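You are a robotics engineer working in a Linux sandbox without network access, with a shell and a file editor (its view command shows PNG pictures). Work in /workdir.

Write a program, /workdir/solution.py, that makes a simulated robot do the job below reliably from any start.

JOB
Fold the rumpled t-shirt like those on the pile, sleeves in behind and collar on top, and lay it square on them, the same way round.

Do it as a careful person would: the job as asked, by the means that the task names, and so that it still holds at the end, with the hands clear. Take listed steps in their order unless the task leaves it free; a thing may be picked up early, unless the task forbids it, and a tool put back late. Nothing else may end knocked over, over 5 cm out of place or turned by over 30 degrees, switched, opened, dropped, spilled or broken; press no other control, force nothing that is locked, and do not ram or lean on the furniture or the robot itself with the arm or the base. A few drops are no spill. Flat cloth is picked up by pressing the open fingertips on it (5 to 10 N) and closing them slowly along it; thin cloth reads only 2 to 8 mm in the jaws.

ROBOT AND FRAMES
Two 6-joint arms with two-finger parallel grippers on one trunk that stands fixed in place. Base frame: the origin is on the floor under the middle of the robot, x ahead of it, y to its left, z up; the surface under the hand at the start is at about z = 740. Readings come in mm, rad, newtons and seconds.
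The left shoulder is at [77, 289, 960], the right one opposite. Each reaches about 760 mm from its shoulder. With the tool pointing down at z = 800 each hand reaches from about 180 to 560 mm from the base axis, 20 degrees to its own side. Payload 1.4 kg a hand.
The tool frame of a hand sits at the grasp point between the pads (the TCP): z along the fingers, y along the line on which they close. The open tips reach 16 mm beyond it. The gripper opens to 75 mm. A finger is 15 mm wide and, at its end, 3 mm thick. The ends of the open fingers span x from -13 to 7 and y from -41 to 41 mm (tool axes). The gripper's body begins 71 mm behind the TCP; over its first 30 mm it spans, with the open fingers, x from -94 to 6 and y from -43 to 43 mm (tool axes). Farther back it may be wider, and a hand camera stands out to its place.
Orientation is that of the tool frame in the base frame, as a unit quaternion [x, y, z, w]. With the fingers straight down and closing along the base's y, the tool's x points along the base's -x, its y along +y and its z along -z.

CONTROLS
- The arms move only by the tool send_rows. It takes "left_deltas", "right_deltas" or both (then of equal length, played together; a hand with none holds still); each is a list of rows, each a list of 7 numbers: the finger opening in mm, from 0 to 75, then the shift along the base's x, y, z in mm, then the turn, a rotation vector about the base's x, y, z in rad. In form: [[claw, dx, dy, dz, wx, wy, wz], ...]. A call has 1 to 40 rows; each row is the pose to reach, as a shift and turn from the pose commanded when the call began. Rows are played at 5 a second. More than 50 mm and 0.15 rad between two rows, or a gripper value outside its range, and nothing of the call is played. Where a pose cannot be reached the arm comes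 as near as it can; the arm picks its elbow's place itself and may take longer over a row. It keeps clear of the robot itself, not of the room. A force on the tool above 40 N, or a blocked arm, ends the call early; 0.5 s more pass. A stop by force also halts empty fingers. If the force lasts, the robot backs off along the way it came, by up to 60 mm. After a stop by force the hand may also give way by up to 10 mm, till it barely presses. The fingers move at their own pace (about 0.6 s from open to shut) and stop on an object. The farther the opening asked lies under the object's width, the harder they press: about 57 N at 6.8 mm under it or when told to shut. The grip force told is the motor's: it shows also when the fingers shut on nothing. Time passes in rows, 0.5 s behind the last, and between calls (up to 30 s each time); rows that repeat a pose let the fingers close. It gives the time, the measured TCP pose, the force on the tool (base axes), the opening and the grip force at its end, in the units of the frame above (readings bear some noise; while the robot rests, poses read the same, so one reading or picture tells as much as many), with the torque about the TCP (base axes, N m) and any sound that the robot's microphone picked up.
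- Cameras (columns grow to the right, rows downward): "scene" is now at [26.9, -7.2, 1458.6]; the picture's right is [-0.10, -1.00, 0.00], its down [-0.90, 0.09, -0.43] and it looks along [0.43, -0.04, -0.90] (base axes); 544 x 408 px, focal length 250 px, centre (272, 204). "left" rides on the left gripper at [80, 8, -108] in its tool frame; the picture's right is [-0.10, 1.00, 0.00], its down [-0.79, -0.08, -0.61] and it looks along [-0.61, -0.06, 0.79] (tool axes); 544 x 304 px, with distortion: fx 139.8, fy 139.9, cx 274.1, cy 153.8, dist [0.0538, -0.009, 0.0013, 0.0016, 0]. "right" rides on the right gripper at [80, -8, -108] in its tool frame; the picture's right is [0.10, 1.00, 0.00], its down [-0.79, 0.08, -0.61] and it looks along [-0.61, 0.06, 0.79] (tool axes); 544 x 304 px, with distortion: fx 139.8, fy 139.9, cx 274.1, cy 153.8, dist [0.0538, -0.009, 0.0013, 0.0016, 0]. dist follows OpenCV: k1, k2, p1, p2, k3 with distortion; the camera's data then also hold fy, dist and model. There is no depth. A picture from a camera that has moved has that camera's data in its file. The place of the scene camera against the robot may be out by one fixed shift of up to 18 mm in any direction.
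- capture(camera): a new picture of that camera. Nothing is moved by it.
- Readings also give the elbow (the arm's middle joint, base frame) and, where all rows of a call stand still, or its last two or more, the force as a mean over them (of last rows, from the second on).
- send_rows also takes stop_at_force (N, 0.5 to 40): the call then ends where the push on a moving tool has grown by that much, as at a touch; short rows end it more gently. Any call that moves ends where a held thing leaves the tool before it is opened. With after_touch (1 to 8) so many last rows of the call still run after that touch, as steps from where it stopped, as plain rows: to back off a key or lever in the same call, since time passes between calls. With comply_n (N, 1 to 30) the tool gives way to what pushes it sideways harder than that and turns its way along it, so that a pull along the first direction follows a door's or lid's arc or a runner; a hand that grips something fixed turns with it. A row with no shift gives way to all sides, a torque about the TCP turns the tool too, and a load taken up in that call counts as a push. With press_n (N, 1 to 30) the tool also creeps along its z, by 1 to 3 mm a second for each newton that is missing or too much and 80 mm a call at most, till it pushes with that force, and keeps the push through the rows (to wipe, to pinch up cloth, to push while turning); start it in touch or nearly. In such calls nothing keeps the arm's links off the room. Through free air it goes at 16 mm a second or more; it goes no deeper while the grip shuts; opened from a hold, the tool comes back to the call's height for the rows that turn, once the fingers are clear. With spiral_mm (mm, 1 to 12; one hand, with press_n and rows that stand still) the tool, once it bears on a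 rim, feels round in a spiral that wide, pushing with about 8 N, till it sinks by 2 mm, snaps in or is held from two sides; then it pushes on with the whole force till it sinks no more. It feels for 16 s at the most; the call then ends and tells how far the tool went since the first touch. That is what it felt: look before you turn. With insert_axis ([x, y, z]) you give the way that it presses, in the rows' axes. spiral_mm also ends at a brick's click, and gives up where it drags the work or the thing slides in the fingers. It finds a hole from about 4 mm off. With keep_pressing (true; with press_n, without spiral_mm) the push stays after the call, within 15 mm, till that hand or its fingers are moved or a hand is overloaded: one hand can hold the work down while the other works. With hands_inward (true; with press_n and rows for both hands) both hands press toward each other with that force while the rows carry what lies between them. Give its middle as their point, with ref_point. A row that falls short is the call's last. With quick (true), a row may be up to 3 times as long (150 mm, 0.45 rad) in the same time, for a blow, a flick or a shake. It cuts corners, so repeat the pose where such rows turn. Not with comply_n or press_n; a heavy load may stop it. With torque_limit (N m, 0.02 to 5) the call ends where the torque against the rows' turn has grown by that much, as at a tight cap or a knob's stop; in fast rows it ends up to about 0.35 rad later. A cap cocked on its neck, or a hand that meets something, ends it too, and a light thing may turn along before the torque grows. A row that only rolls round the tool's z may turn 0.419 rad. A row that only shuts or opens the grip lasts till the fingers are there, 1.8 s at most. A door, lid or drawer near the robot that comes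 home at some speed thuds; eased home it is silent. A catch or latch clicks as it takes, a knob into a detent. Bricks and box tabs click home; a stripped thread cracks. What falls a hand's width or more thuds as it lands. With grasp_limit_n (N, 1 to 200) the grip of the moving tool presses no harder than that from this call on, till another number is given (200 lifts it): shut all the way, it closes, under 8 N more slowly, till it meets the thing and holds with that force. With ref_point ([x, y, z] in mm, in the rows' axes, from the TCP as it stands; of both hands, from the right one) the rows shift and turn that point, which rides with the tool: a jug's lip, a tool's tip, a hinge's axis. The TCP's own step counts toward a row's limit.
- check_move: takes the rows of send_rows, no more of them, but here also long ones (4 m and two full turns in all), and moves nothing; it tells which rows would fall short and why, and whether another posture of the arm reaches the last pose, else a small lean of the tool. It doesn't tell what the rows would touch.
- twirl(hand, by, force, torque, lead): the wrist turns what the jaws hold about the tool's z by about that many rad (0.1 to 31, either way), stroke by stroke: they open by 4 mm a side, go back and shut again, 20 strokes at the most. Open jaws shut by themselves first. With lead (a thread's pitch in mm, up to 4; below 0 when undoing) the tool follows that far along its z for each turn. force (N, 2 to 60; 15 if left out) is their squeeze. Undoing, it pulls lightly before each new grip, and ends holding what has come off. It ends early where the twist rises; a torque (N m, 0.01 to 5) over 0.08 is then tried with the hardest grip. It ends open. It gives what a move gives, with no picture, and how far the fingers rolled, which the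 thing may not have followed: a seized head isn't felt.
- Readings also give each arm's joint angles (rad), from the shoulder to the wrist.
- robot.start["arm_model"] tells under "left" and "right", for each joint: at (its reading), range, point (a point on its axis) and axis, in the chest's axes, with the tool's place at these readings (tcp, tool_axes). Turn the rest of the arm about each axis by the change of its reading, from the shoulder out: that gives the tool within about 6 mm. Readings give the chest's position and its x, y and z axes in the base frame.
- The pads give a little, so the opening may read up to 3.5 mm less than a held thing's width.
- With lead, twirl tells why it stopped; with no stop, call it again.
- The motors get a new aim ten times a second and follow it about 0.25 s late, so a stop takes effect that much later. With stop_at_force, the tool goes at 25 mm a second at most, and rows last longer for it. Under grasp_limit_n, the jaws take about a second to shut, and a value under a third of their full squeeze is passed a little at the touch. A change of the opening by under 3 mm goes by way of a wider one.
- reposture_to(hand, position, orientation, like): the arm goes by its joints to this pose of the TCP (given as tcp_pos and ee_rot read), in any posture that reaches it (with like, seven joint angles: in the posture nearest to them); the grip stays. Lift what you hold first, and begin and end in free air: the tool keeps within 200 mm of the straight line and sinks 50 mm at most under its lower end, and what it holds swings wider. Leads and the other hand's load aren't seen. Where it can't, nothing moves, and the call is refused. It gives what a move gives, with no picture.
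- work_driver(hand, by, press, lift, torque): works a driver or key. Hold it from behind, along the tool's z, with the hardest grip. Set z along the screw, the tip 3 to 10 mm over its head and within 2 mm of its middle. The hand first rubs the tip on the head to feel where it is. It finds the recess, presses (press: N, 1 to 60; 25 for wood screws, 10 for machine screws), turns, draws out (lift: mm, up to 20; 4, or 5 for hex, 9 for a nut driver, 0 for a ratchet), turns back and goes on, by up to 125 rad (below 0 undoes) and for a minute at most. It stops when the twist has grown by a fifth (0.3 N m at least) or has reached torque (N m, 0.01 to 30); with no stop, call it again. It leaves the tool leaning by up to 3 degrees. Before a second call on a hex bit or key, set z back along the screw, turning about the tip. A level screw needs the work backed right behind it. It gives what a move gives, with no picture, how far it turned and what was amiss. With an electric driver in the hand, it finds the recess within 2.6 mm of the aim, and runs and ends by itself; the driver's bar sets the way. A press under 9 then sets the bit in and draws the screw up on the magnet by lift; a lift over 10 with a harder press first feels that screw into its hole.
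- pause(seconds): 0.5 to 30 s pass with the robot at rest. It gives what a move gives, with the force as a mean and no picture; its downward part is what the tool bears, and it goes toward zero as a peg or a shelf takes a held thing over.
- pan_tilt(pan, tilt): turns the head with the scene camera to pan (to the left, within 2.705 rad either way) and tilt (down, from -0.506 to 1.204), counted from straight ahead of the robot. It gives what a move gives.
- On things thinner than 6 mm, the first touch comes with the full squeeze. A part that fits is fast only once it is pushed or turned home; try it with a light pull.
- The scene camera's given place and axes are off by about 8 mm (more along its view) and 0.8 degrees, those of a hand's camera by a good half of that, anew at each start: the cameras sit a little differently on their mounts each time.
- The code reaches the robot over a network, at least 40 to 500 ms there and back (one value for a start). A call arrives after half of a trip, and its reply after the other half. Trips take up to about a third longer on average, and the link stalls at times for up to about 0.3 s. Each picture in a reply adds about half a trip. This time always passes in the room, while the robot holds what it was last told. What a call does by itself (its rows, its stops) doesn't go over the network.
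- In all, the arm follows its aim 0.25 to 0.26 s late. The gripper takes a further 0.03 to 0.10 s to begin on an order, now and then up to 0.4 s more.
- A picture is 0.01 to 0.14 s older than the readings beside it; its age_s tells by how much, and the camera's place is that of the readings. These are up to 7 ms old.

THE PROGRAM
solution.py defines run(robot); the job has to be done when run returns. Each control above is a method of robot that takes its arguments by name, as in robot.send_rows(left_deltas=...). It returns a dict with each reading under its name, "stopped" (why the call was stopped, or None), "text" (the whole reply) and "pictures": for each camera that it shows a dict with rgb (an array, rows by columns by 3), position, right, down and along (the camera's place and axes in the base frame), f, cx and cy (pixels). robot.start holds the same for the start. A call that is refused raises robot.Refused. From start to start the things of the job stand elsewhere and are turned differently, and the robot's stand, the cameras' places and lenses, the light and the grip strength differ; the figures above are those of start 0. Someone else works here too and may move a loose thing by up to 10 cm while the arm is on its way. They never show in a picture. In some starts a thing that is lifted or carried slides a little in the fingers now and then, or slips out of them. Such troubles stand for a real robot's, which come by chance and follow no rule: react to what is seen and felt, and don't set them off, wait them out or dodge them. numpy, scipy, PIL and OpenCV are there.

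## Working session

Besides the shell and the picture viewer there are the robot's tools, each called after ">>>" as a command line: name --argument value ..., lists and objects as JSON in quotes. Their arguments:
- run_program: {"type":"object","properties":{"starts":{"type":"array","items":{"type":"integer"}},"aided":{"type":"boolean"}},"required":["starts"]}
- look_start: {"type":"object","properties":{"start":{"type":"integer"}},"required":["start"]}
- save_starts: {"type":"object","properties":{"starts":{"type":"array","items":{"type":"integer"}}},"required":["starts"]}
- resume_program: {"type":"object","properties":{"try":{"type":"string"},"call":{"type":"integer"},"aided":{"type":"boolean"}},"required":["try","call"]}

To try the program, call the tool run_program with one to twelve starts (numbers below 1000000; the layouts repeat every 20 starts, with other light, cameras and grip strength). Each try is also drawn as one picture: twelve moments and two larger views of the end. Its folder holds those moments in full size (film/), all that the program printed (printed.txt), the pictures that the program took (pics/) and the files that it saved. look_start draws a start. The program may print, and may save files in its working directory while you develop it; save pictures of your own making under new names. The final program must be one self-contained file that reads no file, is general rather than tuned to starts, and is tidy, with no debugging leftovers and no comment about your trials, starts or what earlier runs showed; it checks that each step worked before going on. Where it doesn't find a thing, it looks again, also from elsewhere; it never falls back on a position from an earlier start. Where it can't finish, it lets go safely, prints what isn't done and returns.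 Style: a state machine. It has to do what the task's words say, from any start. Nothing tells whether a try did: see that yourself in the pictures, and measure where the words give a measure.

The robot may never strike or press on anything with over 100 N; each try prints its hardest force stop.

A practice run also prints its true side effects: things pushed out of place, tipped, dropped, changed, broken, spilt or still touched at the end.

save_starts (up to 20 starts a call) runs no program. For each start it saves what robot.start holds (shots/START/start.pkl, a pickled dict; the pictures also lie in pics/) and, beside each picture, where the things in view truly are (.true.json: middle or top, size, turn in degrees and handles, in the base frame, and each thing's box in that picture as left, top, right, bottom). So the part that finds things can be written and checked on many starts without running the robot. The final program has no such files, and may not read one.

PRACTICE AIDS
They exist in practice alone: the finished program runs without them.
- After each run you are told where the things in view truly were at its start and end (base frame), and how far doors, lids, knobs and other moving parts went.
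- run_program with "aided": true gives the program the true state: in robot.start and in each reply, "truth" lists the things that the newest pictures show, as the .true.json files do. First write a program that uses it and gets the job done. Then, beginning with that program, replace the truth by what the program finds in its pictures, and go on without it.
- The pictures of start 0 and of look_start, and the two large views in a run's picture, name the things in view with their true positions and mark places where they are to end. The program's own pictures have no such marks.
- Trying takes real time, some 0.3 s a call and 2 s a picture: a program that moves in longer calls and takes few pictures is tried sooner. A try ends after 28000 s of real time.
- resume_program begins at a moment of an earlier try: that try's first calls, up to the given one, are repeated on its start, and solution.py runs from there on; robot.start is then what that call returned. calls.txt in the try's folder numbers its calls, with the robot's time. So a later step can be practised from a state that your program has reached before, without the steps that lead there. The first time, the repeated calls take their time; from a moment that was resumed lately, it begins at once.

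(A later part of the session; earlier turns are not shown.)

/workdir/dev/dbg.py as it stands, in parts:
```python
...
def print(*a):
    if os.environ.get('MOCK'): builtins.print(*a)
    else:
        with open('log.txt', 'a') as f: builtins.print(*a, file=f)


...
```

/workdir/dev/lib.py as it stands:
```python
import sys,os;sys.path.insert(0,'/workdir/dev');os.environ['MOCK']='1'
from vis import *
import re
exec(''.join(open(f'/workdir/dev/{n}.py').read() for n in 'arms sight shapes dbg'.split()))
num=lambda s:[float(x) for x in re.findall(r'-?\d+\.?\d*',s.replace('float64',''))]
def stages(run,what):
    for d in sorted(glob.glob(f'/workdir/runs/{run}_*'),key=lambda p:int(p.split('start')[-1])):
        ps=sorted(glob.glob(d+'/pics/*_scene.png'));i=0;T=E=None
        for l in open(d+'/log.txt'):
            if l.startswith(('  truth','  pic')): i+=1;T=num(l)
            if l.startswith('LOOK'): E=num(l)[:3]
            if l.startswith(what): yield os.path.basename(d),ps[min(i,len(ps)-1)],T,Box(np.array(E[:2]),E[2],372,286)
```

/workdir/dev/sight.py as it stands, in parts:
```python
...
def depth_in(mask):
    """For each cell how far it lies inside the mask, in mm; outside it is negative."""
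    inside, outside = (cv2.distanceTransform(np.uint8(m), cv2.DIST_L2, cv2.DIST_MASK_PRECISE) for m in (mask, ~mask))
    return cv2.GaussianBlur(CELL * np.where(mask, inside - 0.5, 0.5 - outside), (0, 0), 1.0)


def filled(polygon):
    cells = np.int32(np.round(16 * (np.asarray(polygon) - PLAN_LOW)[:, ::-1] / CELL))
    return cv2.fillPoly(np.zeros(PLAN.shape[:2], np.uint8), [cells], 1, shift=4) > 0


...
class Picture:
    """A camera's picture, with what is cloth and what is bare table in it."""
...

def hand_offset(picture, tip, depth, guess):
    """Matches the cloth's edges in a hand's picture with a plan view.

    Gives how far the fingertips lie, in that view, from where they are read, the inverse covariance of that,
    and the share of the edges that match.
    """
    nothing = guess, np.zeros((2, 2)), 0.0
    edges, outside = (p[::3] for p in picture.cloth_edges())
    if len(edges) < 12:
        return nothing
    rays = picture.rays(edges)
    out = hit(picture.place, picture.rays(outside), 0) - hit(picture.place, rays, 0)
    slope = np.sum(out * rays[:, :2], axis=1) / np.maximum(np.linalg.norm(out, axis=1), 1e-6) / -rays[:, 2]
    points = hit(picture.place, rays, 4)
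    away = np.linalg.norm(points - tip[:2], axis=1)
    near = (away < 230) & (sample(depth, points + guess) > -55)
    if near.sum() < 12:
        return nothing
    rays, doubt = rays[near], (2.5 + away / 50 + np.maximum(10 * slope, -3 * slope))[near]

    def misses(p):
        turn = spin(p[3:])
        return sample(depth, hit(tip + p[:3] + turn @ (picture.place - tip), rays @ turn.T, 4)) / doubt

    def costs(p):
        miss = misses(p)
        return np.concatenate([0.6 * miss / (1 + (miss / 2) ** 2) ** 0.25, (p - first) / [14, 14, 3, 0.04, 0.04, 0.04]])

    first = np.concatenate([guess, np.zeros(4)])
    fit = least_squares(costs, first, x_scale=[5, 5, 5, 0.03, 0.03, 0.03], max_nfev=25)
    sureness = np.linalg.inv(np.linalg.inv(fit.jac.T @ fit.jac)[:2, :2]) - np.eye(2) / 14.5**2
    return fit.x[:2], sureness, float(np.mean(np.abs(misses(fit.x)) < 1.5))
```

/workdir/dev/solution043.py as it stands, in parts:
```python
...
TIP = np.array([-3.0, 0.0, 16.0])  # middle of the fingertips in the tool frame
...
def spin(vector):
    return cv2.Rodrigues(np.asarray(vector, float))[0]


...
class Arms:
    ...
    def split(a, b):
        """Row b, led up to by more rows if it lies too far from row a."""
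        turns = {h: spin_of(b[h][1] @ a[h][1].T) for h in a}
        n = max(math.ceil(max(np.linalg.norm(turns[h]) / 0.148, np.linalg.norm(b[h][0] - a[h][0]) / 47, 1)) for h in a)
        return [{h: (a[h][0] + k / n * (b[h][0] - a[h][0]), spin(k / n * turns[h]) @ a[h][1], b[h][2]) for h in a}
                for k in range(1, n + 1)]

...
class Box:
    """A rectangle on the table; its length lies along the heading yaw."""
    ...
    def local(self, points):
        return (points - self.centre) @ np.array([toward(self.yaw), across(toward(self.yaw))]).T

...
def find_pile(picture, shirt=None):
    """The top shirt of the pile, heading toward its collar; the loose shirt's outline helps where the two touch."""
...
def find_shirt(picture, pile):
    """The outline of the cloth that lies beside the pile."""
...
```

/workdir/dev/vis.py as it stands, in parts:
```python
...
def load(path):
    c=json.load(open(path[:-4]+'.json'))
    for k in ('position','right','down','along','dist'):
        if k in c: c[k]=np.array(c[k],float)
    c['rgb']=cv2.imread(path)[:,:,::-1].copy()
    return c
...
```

View /workdir/view/meas.png

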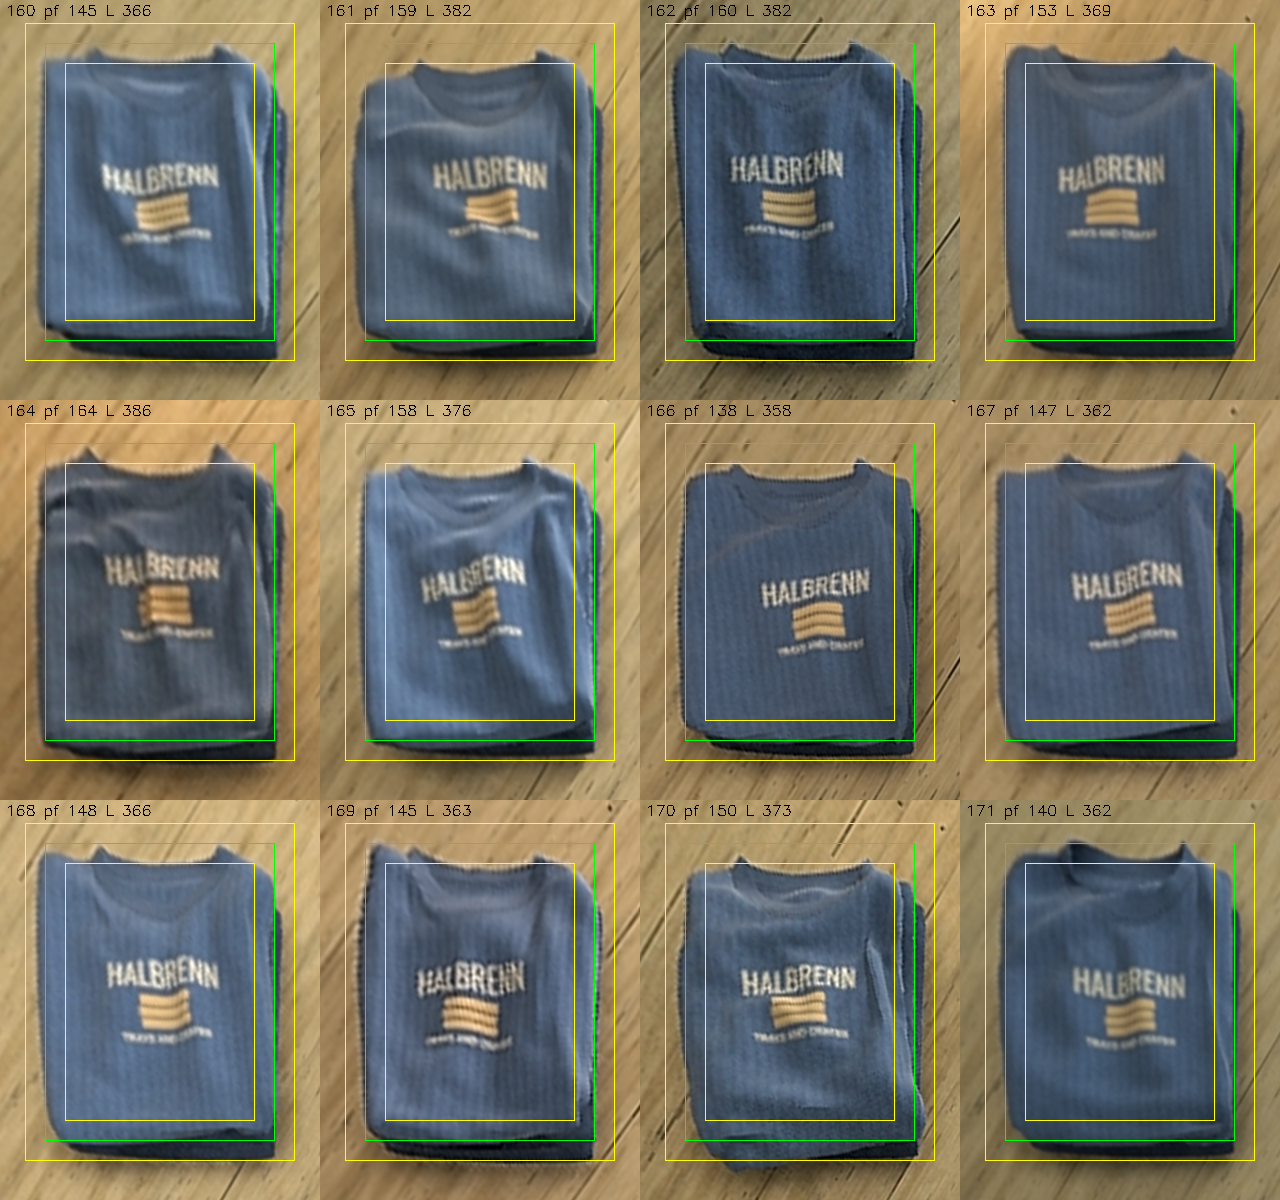

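View /workdir/runs/043_start170/film.png

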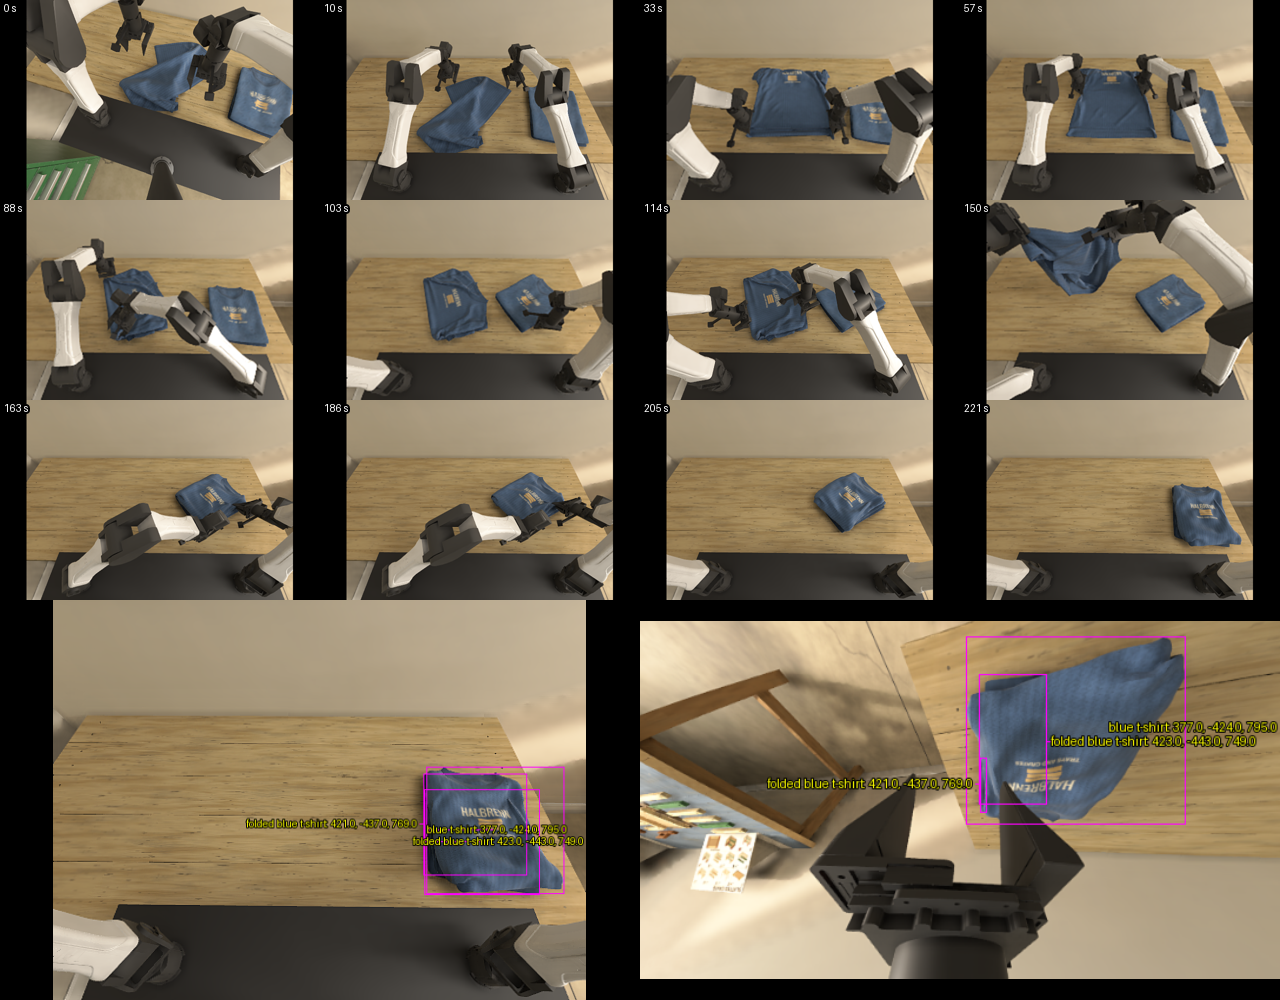

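```bash
cd /workdir/dev; cat > t_hm.py <<'E'
from lib import *
f=lambda v:','.join('%4d'%round(x) for x in v)
rows=[]
for run in sys.argv[1:]:
  for d in sorted(glob.glob(f'/workdir/runs/{run}_*'),key=lambda p:int(p.split('start')[-1])):
    H=fin=None;off={};ups=[];cls=[];hg=[]
    for l in open(d+'/log.txt'):
        if l.startswith('  PILE'): P=num(l)
        if l.startswith('  truth'): T=num(l)
        if l.startswith('  reg'): off[l[6]]=np.array(num(l)[:4])
        if l.startswith('halved'): H=num(l);TH=T;ups=[];cls=[];hg=[]
        if l.startswith('closed r'): cls.append(num(l)[:2]+off['r'][2:])
        if l.startswith('up r'): ups.append(tuple(num(l)[9:11]))
        if l.startswith('hang r'): hg.append(num(l)[9])
        if l.startswith('FINAL'):
            tp=Box(np.array(P[:2]),np.radians(P[3]),0,0);C=tp.local(np.reshape(T[16:28],(4,3))[:,:2]);c=lambda a,b:max(C,key=lambda p:a*p[0]+b*p[1])
            fin=tp.local(np.array(T[0:2]))[0],tp.local(np.array(T[3:5]))[0],c(-1,1)[0],c(-1,-1)[0],tp.local(np.array(T[12:14]))[0]
    if not H or fin is None: continue
    B=Box(np.array(H[:2]),H[2],0,0);o=(off['l'][:2]+off['r'][:2])/2
    hf,hn=B.local(TH[0:2]+o),B.local(TH[3:5]+o);r=B.local(cls[-1]);hem=np.interp(r[1],[hn[1],hf[1]],[hn[0],hf[0]])
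    loss=(fin[0]+fin[1])/2-fin[3]-(hf[0]+hn[0])/2
    rows.append((loss,f'{d[-3:]} pf {int(H[4])} L {int(H[5])} hemF {f(hf)} hemN {f(hn)} pinch {f(r)} margin {int(hem-r[0]):3d} | end hem {f(fin[:2])} loss {int(loss):4d} ff-nf {int(fin[2]-fin[3]):4d} up {ups} hang {hg}'))
for r in sorted(rows): print(r[1])
E
python3 t_hm.py 036 037 041 042; cat t_hg.py
```

```text
150 pf 154 L 372 hemF  302, 180 hemN  278,-280 pinch  255,-139 margin  30 | end hem   25,  48 loss  -93 ff-nf  -59 up [(4.4, 43.7), (5.7, 41.8)] hang [5.7, 5.7, 5.7]
130 pf 149 L 364 hemF  275, 166 hemN  279,-250 pinch  254,-136 margin  23 | end hem   48,  69 loss  -79 ff-nf  -34 up [(4.3, 48.6), (5.0, 39.9)] hang [5.0, 5.0, 5.0]
113 pf 179 L 403 hemF  258, 231 hemN  292,-221 pinch  246,-151 margin  40 | end hem    2,  72 loss  -46 ff-nf  -21 up [(8.0, 6.8)] hang [5.1, 4.8, 4.5, 4.2, 4.2]
140 pf 161 L 376 hemF  291, 224 hemN  297,-236 pinch  257,-149 margin  38 | end hem   79,  91 loss  -41 ff-nf  -33 up [(5.7, 42.5)] hang [5.5, 5.2]
125 pf 159 L 373 hemF  274, 198 hemN  284,-225 pinch  263,-148 margin  19 | end hem   68,  91 loss  -41 ff-nf  -52 up [(6.6, 41.0)] hang [6.4, 6.2, 6.0, 6.0, 6.0]
147 pf 163 L 385 hemF  304, 175 hemN  265,-264 pinch  255,-133 margin  22 | end hem   59,  46 loss  -36 ff-nf  -23 up [(6.0, 36.6)] hang [5.5, 4.7]
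119 pf 162 L 387 hemF  281, 189 hemN  284,-247 pinch  240,-135 margin  43 | end hem   49,  79 loss  -30 ff-nf   -6 up [(4.3, 34.7), (5.8, 34.8)] hang [5.0]
115 pf 173 L 396 hemF  238, 193 hemN  290,-215 pinch  244,-137 margin  36 | end hem   41,  48 loss  -29 ff-nf  -27 up [(7.2, 36.7)] hang [6.7]
148 pf 155 L 364 hemF  274, 156 hemN  263,-236 pinch  265,-140 margin   0 | end hem   43,  62 loss  -22 ff-nf  -14 up [(4.7, 58.2)] hang [4.5, 4.4]
155 pf 161 L 385 hemF  301, 182 hemN  290,-265 pinch  257,-138 margin  36 | end hem   82,  85 loss  -22 ff-nf   -9 up [(8.6, 6.0)] hang [6.1, 5.8]
141 pf 155 L 373 hemF  293, 179 hemN  293,-262 pinch  273,-153 margin  20 | end hem   99,  76 loss  -19 ff-nf   -6 up [(3.4, 54.8), (5.0, 33.3)] hang [4.2, 4.1]
157 pf 140 L 360 hemF  306, 194 hemN  311,-236 pinch  266,-151 margin  44 | end hem  101, 119 loss  -19 ff-nf   -8 up [(6.7, 47.0)] hang [6.5, 6.5]
135 pf 152 L 378 hemF  271, 178 hemN  292,-237 pinch  250,-154 margin  37 | end hem   88,  90 loss  -18 ff-nf  -13 up [(5.9, 40.8)] hang [5.5, 5.5]
133 pf 160 L 388 hemF  292, 216 hemN  302,-245 pinch  259,-146 margin  40 | end hem   78, 104 loss  -18 ff-nf  -14 up [(6.5, 35.5)] hang [6.2]
145 pf 150 L 380 hemF  291, 192 hemN  301,-224 pinch  280,-125 margin  18 | end hem   84, 106 loss  -16 ff-nf   -6 up [(6.1, 37.8)] hang [5.3, 5.1]
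154 pf 156 L 374 hemF  304, 202 hemN  283,-244 pinch  264,-138 margin  24 | end hem   97,  84 loss  -15 ff-nf    8 up [(8.5, 5.7)] hang [8.2]
124 pf 165 L 389 hemF  251, 190 hemN  279,-230 pinch  248,-143 margin  25 | end hem   40,  72 loss  -15 ff-nf  -17 up [(7.0, 48.3)] hang [6.5, 6.2]
152 pf 153 L 360 hemF  303, 191 hemN  289,-258 pinch  270,-154 margin  22 | end hem  107,  98 loss  -14 ff-nf  -11 up [(8.2, 15.4)] hang [8.0, 7.6]
146 pf 145 L 363 hemF  315, 160 hemN  278,-269 pinch  275,-138 margin  14 | end hem  129,  84 loss  -14 ff-nf   -8 up [(5.4, 35.2)] hang [4.8, 4.4]
159 pf 153 L 380 hemF  297, 155 hemN  287,-268 pinch  264,-151 margin  26 | end hem  101, 102 loss  -13 ff-nf  -18 up [(4.1, 56.4), (7.8, 44.0)] hang [7.8, 7.8, 7.8]
114 pf 160 L 380 hemF  268, 215 hemN  287,-224 pinch  260,-136 margin  22 | end hem   68,  92 loss  -11 ff-nf   17 up [(7.8, 9.1)] hang [7.4]
143 pf 151 L 372 hemF  291, 213 hemN  298,-206 pinch  270,-130 margin  27 | end hem  102, 105 loss  -11 ff-nf   -1 up [(7.7, 6.8)] hang [7.4, 4.8]
139 pf 149 L 365 hemF  293, 199 hemN  300,-241 pinch  255,-164 margin  43 | end hem  113, 101 loss  -11 ff-nf    2 up [(4.3, 44.8), (6.8, 46.1)] hang [6.8, 6.8]
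116 pf 166 L 388 hemF  249, 199 hemN  289,-215 pinch  252,-142 margin  29 | end hem   72,  70 loss  -10 ff-nf   -3 up [(5.1, 60.5)] hang [5.1]
131 pf 147 L 375 hemF  288, 187 hemN  297,-242 pinch  268,-146 margin  26 | end hem  101, 107 loss  -10 ff-nf   17 up [(5.6, 58.2)] hang [5.3]
123 pf 157 L 381 hemF  279, 246 hemN  316,-217 pinch  266,-144 margin  43 | end hem  110, 123 loss   -7 ff-nf    6 up [(6.8, 44.1)] hang [6.2, 6.0]
132 pf 148 L 371 hemF  300, 203 hemN  303,-241 pinch  261,-146 margin  41 | end hem  120, 137 loss   -5 ff-nf    0 up [(6.7, 43.9)] hang [6.3, 5.9]
144 pf 147 L 352 hemF  280, 194 hemN  281,-217 pinch  267,-155 margin  14 | end hem  111,  92 loss   -3 ff-nf    1 up [(6.5, 39.6)] hang [6.3, 6.1]
142 pf 144 L 371 hemF  310, 161 hemN  279,-262 pinch  268,-141 margin  20 | end hem  112,  96 loss   -2 ff-nf    6 up [(7.7, 5.8)] hang [5.3, 5.1]
128 pf 145 L 369 hemF  285, 204 hemN  302,-208 pinch  268,-137 margin  30 | end hem  120, 129 loss   -2 ff-nf   -3 up [(5.8, 53.9)] hang [5.8, 5.4, 5.4]
137 pf 146 L 363 hemF  300, 204 hemN  306,-237 pinch  269,-156 margin  35 | end hem  115, 113 loss   -1 ff-nf    4 up [(6.7, 49.5)] hang [6.3, 6.1]
158 pf 143 L 355 hemF  292, 177 hemN  273,-244 pinch  272,-129 margin   6 | end hem  114,  70 loss   -1 ff-nf   17 up [(5.2, 42.9)] hang [4.8, 4.8]
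127 pf 138 L 350 hemF  286, 194 hemN  297,-253 pinch  267,-126 margin  27 | end hem  135, 120 loss    0 ff-nf   -7 up [(7.7, 7.7)] hang [7.7, 5.1]
126 pf 144 L 369 hemF  299, 142 hemN  270,-292 pinch  266,-120 margin  15 | end hem  156,  60 loss    4 ff-nf   29 up [(5.2, 57.7)] hang [4.6, 4.6]
136 pf 151 L 368 hemF  267, 209 hemN  295,-234 pinch  267,-131 margin  21 | end hem   96,  93 loss    5 ff-nf    0 up [(5.7, 59.6)] hang [5.4, 5.4]
134 pf 152 L 362 hemF  239, 201 hemN  296,-235 pinch  269,-136 margin  14 | end hem   83, 118 loss    6 ff-nf   -2 up [(7.0, 42.6)] hang [6.3, 6.3]
151 pf 148 L 367 hemF  288, 213 hemN  289,-231 pinch  270,-140 margin  19 | end hem  109,  99 loss    7 ff-nf    7 up [(8.0, 7.4)] hang [7.8, 5.3]
149 pf 150 L 368 hemF  264, 186 hemN  279,-210 pinch  265,-149 margin  11 | end hem  118,  72 loss    7 ff-nf   16 up [(6.8, 42.2)] hang [6.5, 6.3]
138 pf 146 L 361 hemF  288, 203 hemN  280,-228 pinch  272,-141 margin   9 | end hem  123,  97 loss    9 ff-nf    8 up [(5.9, 33.1)] hang [5.3, 5.0]
122 pf 160 L 386 hemF  238, 186 hemN  297,-210 pinch  260,-144 margin  26 | end hem   76,  98 loss   13 ff-nf   15 up [(7.2, 10.9)] hang [6.9]
153 pf 159 L 369 hemF  250, 149 hemN  259,-266 pinch  258,-149 margin  -1 | end hem  110,  90 loss   21 ff-nf   -8 up [(5.3, 50.3)] hang [5.3, 4.9]
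156 pf 125 L 320 hemF  269, 200 hemN  287,-244 pinch  257,-151 margin  25 | end hem  119, 109 loss   21 ff-nf   11 up [(2.6, 60.0), (5.0, 55.5)] hang [5.0, 4.6]
129 pf 154 L 354 hemF  223, 144 hemN  290,-251 pinch  268,-129 margin   1 | end hem  124, 105 loss   44 ff-nf   29 up [(5.9, 41.1)] hang [5.9, 5.7, 5.5]
import sys;sys.path.insert(0,'/workdir/dev')
from lib import *
ims=[]
for d,p,T,E in stages(sys.argv[1],'REFIND'):
    im=cv2.resize(cv2.imread(p)[90:340,20:320],None,fx=1.35,fy=1.35,interpolation=cv2.INTER_CUBIC)
    cv2.putText(im,d,(5,15),0,0.5,(0,255,255));ims.append(im)
cv2.imwrite('/workdir/view/t.png',tile(ims,4))
```

```bash
cd /workdir/dev; for d in ../runs/043_*; do echo -n "$(basename $d) long calls: "; awk '{t=$2; if(NR>44 && t-p>9.0) printf "%d(%.1f) ",$1,t-p; p=t}' $d/calls.txt; echo; done; cat > t_tilt.py <<'E'
from lib import *
import inspect
src=open('/workdir/dev/sight.py').read();src=src[src.index('def hand_offset'):]
exec(src.replace('def hand_offset','def ho').replace('return fit.x[:2], sureness','return fit.x, np.linalg.inv(fit.jac.T @ fit.jac)').replace('away < 230','away < 420').replace('0.04, 0.04, 0.04','0.06, 0.06, 0.06'))
CAM=np.array([[0.10,1.0,0.0],[-0.79,0.08,-0.61],[-0.61,0.06,0.79]]).T;u,_,v=np.linalg.svd(CAM);CAM=u@v
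rows=[]
for run in sys.argv[1:]:
  for d in sorted(glob.glob(f'/workdir/runs/{run}_*'),key=lambda p:int(p.split('start')[-1])):
    ps=sorted(glob.glob(d+'/pics/*_scene.png'));i=0;H=None;ups=[];pr=[]
    for l in open(d+'/log.txt'):
        if l.startswith(('  truth','  pic')): i+=1
        if l.startswith('mounts'): M=np.array(num(l)[3:6])
        if l.startswith('halved'): H=num(l);hp=ps[i];ups=[];pr=[]
        if l.startswith('  reg r'): g=np.array(num(l)[:2])
        if l.startswith('up r'): ups.append(num(l)[9])
        if l.startswith('closed r'): pr.append(np.int_(num(l))[[0,1,2,6,7,8]])
    if not H or not ups: continue
    rp=[p for p in sorted(glob.glob(d+'/pics/*_right.png')) if p>hp][0]
    view=Picture(load(hp));shirt=find_shirt(view,find_pile(view));pic=Picture(load(rp));axes=pic.axes@CAM.T;tip=pic.place-axes@[80,-8,-108]+axes@TIP;pic.place+=axes@M
    p,cov,m=ho(pic,tip,depth_in(filled(shirt)),g)
    if len(p)<6: continue
    true=spin(p[3:])@axes;k=int(d.split('start')[-1]);x=axes[:,0]
    rows.append((k%20,k,'felt %5.1f fit %5.1f sd %.1f true %5.1f | pitch %5.1f yaw %5.1f m %.2f'%(np.degrees(axes[2,1]),np.degrees(true[2,1]-axes[2,1]),np.degrees(np.sqrt(x@cov[3:,3:]@x)),np.degrees(true[2,1]),np.degrees(true[2,0]),np.degrees(p[5]),m),ups,str(pr[0])))
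for r in sorted(rows): print(*r)
E
python3 t_tilt.py 033 036 037 041 042
```

```text
043_start160 long calls: 50(15.7) 
043_start161 long calls: 49(10.6) 
043_start162 long calls: 49(10.2) 
043_start163 long calls: 49(10.2) 
043_start164 long calls: 50(15.5) 
043_start165 long calls: 49(11.0) 
043_start166 long calls: 57(15.0) 
043_start167 long calls: 49(10.8) 
043_start168 long calls: 49(10.1) 
043_start169 long calls: 
043_start170 long calls: 49(10.7) 53(10.3) 
043_start171 long calls: 49(10.5) 
0 100 felt  -1.0 fit  -3.9 sd 2.0 true  -4.9 | pitch   3.8 yaw   1.1 m 1.00 [5.0] [394  67 746   0  -3  12]
0 140 felt  -0.7 fit  -5.4 sd 2.1 true  -6.2 | pitch   3.0 yaw   0.0 m 1.00 [5.7] [370  68 746   0  -4  11]
1 101 felt  -1.5 fit  -3.5 sd 1.4 true  -5.1 | pitch   3.0 yaw  -3.0 m 1.00 [5.5] [403  50 744   0  -3  11]
1 141 felt  -1.2 fit   8.5 sd 1.1 true   7.3 | pitch  30.6 yaw   9.9 m 0.54 [3.4, 5.0] [410  44 744   0  -2  11]
2 102 felt  -1.7 fit  -3.0 sd 1.2 true  -4.7 | pitch   5.1 yaw   1.2 m 1.00 [4.6, 8.2] [394  51 741   4   0  13]
2 122 felt  -1.9 fit  -0.3 sd 1.4 true  -2.2 | pitch   4.1 yaw   1.8 m 1.00 [7.2] [375  42 742   0  -1  12]
2 142 felt  -1.8 fit  -1.5 sd 1.2 true  -3.3 | pitch   3.9 yaw   0.4 m 1.00 [7.7] [402  48 742  -1  -4  14]
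3 103 felt  -1.2 fit   0.7 sd 1.0 true  -0.5 | pitch   4.4 yaw   1.5 m 1.00 [5.3] [351  48 743  -1  -2   4]
3 123 felt  -0.8 fit   1.8 sd 1.0 true   1.0 | pitch   5.1 yaw   2.3 m 1.00 [6.8] [353  43 742  -2  -5  14]
3 143 felt  -1.2 fit   1.0 sd 1.0 true  -0.2 | pitch   4.6 yaw   1.0 m 1.00 [7.7] [371  39 742  -2  -4  13]
4 104 felt  -1.6 fit  -2.3 sd 1.4 true  -4.0 | pitch   3.6 yaw  -0.6 m 1.00 [5.4] [394  43 743  -2  -3   3]
4 124 felt  -1.4 fit  -0.5 sd 1.6 true  -1.9 | pitch   4.0 yaw   0.6 m 1.00 [7.0] [328  58 742   2   1  12]
4 144 felt  -0.3 fit  -0.7 sd 1.8 true  -1.0 | pitch   4.6 yaw  -0.1 m 1.00 [6.5] [350  41 744  -2  -1   2]
5 105 felt  -0.8 fit  -1.9 sd 1.3 true  -2.7 | pitch   2.2 yaw  -1.8 m 1.00 [7.8] [402  78 746   1   0  12]
5 125 felt  -0.9 fit  -3.3 sd 1.8 true  -4.3 | pitch   0.9 yaw  -3.0 m 0.90 [6.6] [375  57 746   2   0  13]
5 145 felt  -0.8 fit   8.4 sd 1.0 true   7.6 | pitch  30.6 yaw  11.6 m 0.63 [6.1] [414  48 746  -3  -3  11]
6 106 felt  -1.5 fit   8.4 sd 1.0 true   6.9 | pitch  31.3 yaw   7.4 m 0.64 [4.3, 7.0] [435  55 743  -3  -3  11]
6 126 felt  -1.2 fit  11.3 sd 1.0 true  10.1 | pitch  25.2 yaw   9.4 m 0.52 [5.2] [454  56 745   6   3   3]
6 146 felt  -1.1 fit   7.4 sd 1.0 true   6.3 | pitch  22.2 yaw  12.6 m 0.48 [5.4] [406  41 743   0  -2  13]
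7 107 felt  -0.7 fit  -0.8 sd 1.3 true  -1.5 | pitch   3.5 yaw  -4.1 m 1.00 [8.1] [426  63 745  -2  -3  12]
7 127 felt  -0.5 fit   5.5 sd 1.2 true   5.0 | pitch  31.5 yaw   7.0 m 0.46 [7.7] [410  68 748   3   2   4]
7 147 felt  -1.1 fit  -2.8 sd 1.2 true  -3.8 | pitch   2.7 yaw  -4.3 m 1.00 [6.0] [374  79 746   1  -1  14]
8 108 felt  -1.0 fit   1.4 sd 1.0 true   0.4 | pitch   3.5 yaw  -1.7 m 1.00 [5.9] [382  51 741   2   0  13]
8 128 felt  -1.6 fit   0.4 sd 1.2 true  -1.2 | pitch   4.5 yaw  -1.0 m 1.00 [5.8] [361  32 739  -3  -3  12]
8 148 felt  -1.5 fit  -0.8 sd 1.2 true  -2.2 | pitch   4.6 yaw  -0.0 m 1.00 [4.7] [368  39 742  -1  -1   2]
9 129 felt  -1.6 fit   0.5 sd 1.0 true  -1.1 | pitch   5.6 yaw  -0.7 m 1.00 [5.9] [379  42 742  -1  -4  13]
9 149 felt  -1.5 fit   1.0 sd 1.0 true  -0.5 | pitch   4.4 yaw   0.2 m 1.00 [6.8] [347  41 742  -3  -4  12]
10 110 felt  -1.5 fit   9.0 sd 1.0 true   7.5 | pitch  26.8 yaw   7.6 m 0.80 [4.6, 6.7] [431  72 748   1  -2  12]
10 130 felt  -1.7 fit  10.2 sd 1.0 true   8.5 | pitch  24.5 yaw  12.8 m 0.66 [4.3, 5.0] [412  51 747   2   0  12]
10 150 felt  -1.8 fit   9.4 sd 1.0 true   7.6 | pitch  27.7 yaw  14.5 m 0.51 [4.4, 5.7] [425  46 750   4   2   5]
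11 111 felt  -0.9 fit  -1.3 sd 1.1 true  -2.1 | pitch   3.0 yaw  -1.1 m 1.00 [5.8] [395  55 746  -1   0   3]
11 131 felt  -0.5 fit  -0.7 sd 1.0 true  -1.2 | pitch   3.5 yaw  -0.5 m 1.00 [5.6] [397  70 744  -3  -4  10]
11 151 felt  -0.8 fit  -1.3 sd 1.1 true  -2.1 | pitch   2.6 yaw  -1.9 m 1.00 [8.0] [370  41 743   2   0  13]
12 132 felt  -0.8 fit   6.3 sd 0.9 true   5.5 | pitch  18.6 yaw  11.5 m 0.40 [6.7] [396  56 744  -2  -4  11]
12 152 felt  -0.8 fit  -0.3 sd 1.4 true  -1.1 | pitch   3.4 yaw  -2.4 m 1.00 [8.2] [367  53 745   1   0  12]
13 113 felt  -0.9 fit   0.5 sd 0.9 true  -0.4 | pitch   4.3 yaw  -1.2 m 1.00 [8.0] [354  71 744   0  -1  13]
13 133 felt  -0.5 fit   1.4 sd 1.0 true   0.9 | pitch   4.0 yaw  -0.9 m 1.00 [6.5] [370  60 746   2   1   3]
13 153 felt  -1.3 fit   8.6 sd 1.0 true   7.3 | pitch  22.7 yaw  15.1 m 0.49 [5.3] [402  67 743  -2  -3  11]
14 114 felt  -1.3 fit  -1.7 sd 1.6 true  -3.0 | pitch   3.9 yaw  -0.5 m 1.00 [7.8] [389  51 743   0  -3  12]
14 134 felt  -1.6 fit  -0.6 sd 1.4 true  -2.2 | pitch   4.0 yaw  -0.7 m 1.00 [7.0] [382  42 743   1  -2  13]
14 154 felt  -1.4 fit  -1.5 sd 1.3 true  -2.9 | pitch   4.1 yaw  -0.5 m 1.00 [8.5] [393  50 743  -1  -3  11]
15 115 felt  -1.3 fit  -2.1 sd 1.5 true  -3.4 | pitch   3.7 yaw  -1.0 m 1.00 [7.2] [365  75 747   1   0   2]
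15 135 felt  -1.5 fit   8.2 sd 1.0 true   6.7 | pitch  18.0 yaw  10.0 m 0.42 [5.9] [409  55 744   2   0  12]
15 155 felt  -0.7 fit  -1.9 sd 1.4 true  -2.7 | pitch   2.7 yaw  -2.1 m 1.00 [8.6] [401  67 747   4   2   4]
16 116 felt  -1.3 fit  -2.4 sd 1.7 true  -3.7 | pitch   4.0 yaw   0.8 m 1.00 [5.1] [384  62 744  -1  -3  13]
16 136 felt  -1.4 fit  -2.3 sd 1.7 true  -3.7 | pitch   4.3 yaw   0.4 m 1.00 [5.7] [392  48 744  -2  -3  11]
16 156 felt  -1.1 fit   7.3 sd 0.9 true   6.2 | pitch  27.0 yaw   8.7 m 0.90 [2.6, 5.0] [387  25 743   3   0  13]
17 137 felt  -1.2 fit  -0.9 sd 1.1 true  -2.1 | pitch   3.6 yaw  -1.7 m 1.00 [6.7] [366  42 741   0  -2  12]
17 157 felt  -1.4 fit  -0.3 sd 1.2 true  -1.8 | pitch   4.9 yaw  -0.3 m 1.00 [6.7] [380  45 741   1   0  12]
18 138 felt  -0.5 fit   8.2 sd 1.0 true   7.7 | pitch  26.7 yaw  13.0 m 0.47 [5.9] [400  43 745   2   0  13]
18 158 felt  -1.3 fit   6.5 sd 1.2 true   5.2 | pitch  31.2 yaw  11.0 m 0.45 [5.2] [406  42 745   0  -2  12]
19 119 felt  -1.5 fit  -2.6 sd 1.7 true  -4.1 | pitch   4.4 yaw  -0.2 m 0.98 [4.3, 5.8] [408  62 746   0  -3  12]
19 139 felt  -1.1 fit   6.3 sd 0.9 true   5.2 | pitch  17.8 yaw  14.2 m 0.48 [4.3, 6.8] [403  38 746   1   0  12]
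19 159 felt  -0.4 fit   7.6 sd 0.9 true   7.3 | pitch  11.9 yaw  18.1 m 0.47 [4.1, 7.8] [417  52 746  -1  -3  12]
```

```bash
cd /workdir; cmp solution.py dev/solution043.py && echo same; wc -l solution.py; ls; ls dev | head -100
```

```text
same
1209 solution.py
__pycache__
dev
pics
runs
shots
solution.py
start0
view
arms.py
dbg.py
e.py
e007.py
e014.py
e015.py
e017.py
e043.py
ed.py
ends.py
fin.sh
hands.py
job.py
job018.py
job019.py
job020.py
job022.py
job024.py
job025.py
job026.py
job030.py
job032.py
job033.py
job036.py
job037.py
job041.py
job042.py
job043.py
job_base.py
kin.py
last.py
lay.py
lib.py
lib0.py
meas.py
mk.sh
mkx.sh
mock.py
ops.py
ops014.py
ops017.py
seq.py
shapes.py
shapes017.py
shapes018.py
shapes036.py
shapes041.py
shapes042.py
shapes043.py
sheet.py
sight.py
sight017.py
solution043.py
stage.py
sum.sh
t_9.py
t_b.py
t_back.py
t_c3.py
t_c4.py
t_c5.py
t_c6.py
t_c7.py
t_clear.py
t_col.py
t_col2.py
t_fing.py
t_fs.py
t_h.py
t_h2.py
t_hang.py
t_heap.py
t_hem.py
t_hem2.py
t_hem3.py
t_hg.py
t_hm.py
t_hv.py
t_l.py
t_lag.py
t_lays.py
t_mv.py
t_open.py
t_pf.py
t_pile.py
t_pr.py
t_reg.py
t_reg2.py
t_shear.py
t_side.py
t_skew.py
t_taut.py
t_tilt.py
t_tint.py
t_tip.py
t_top.py
t_w.py
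t_x2.py
t_x3.py
t_z.py
```

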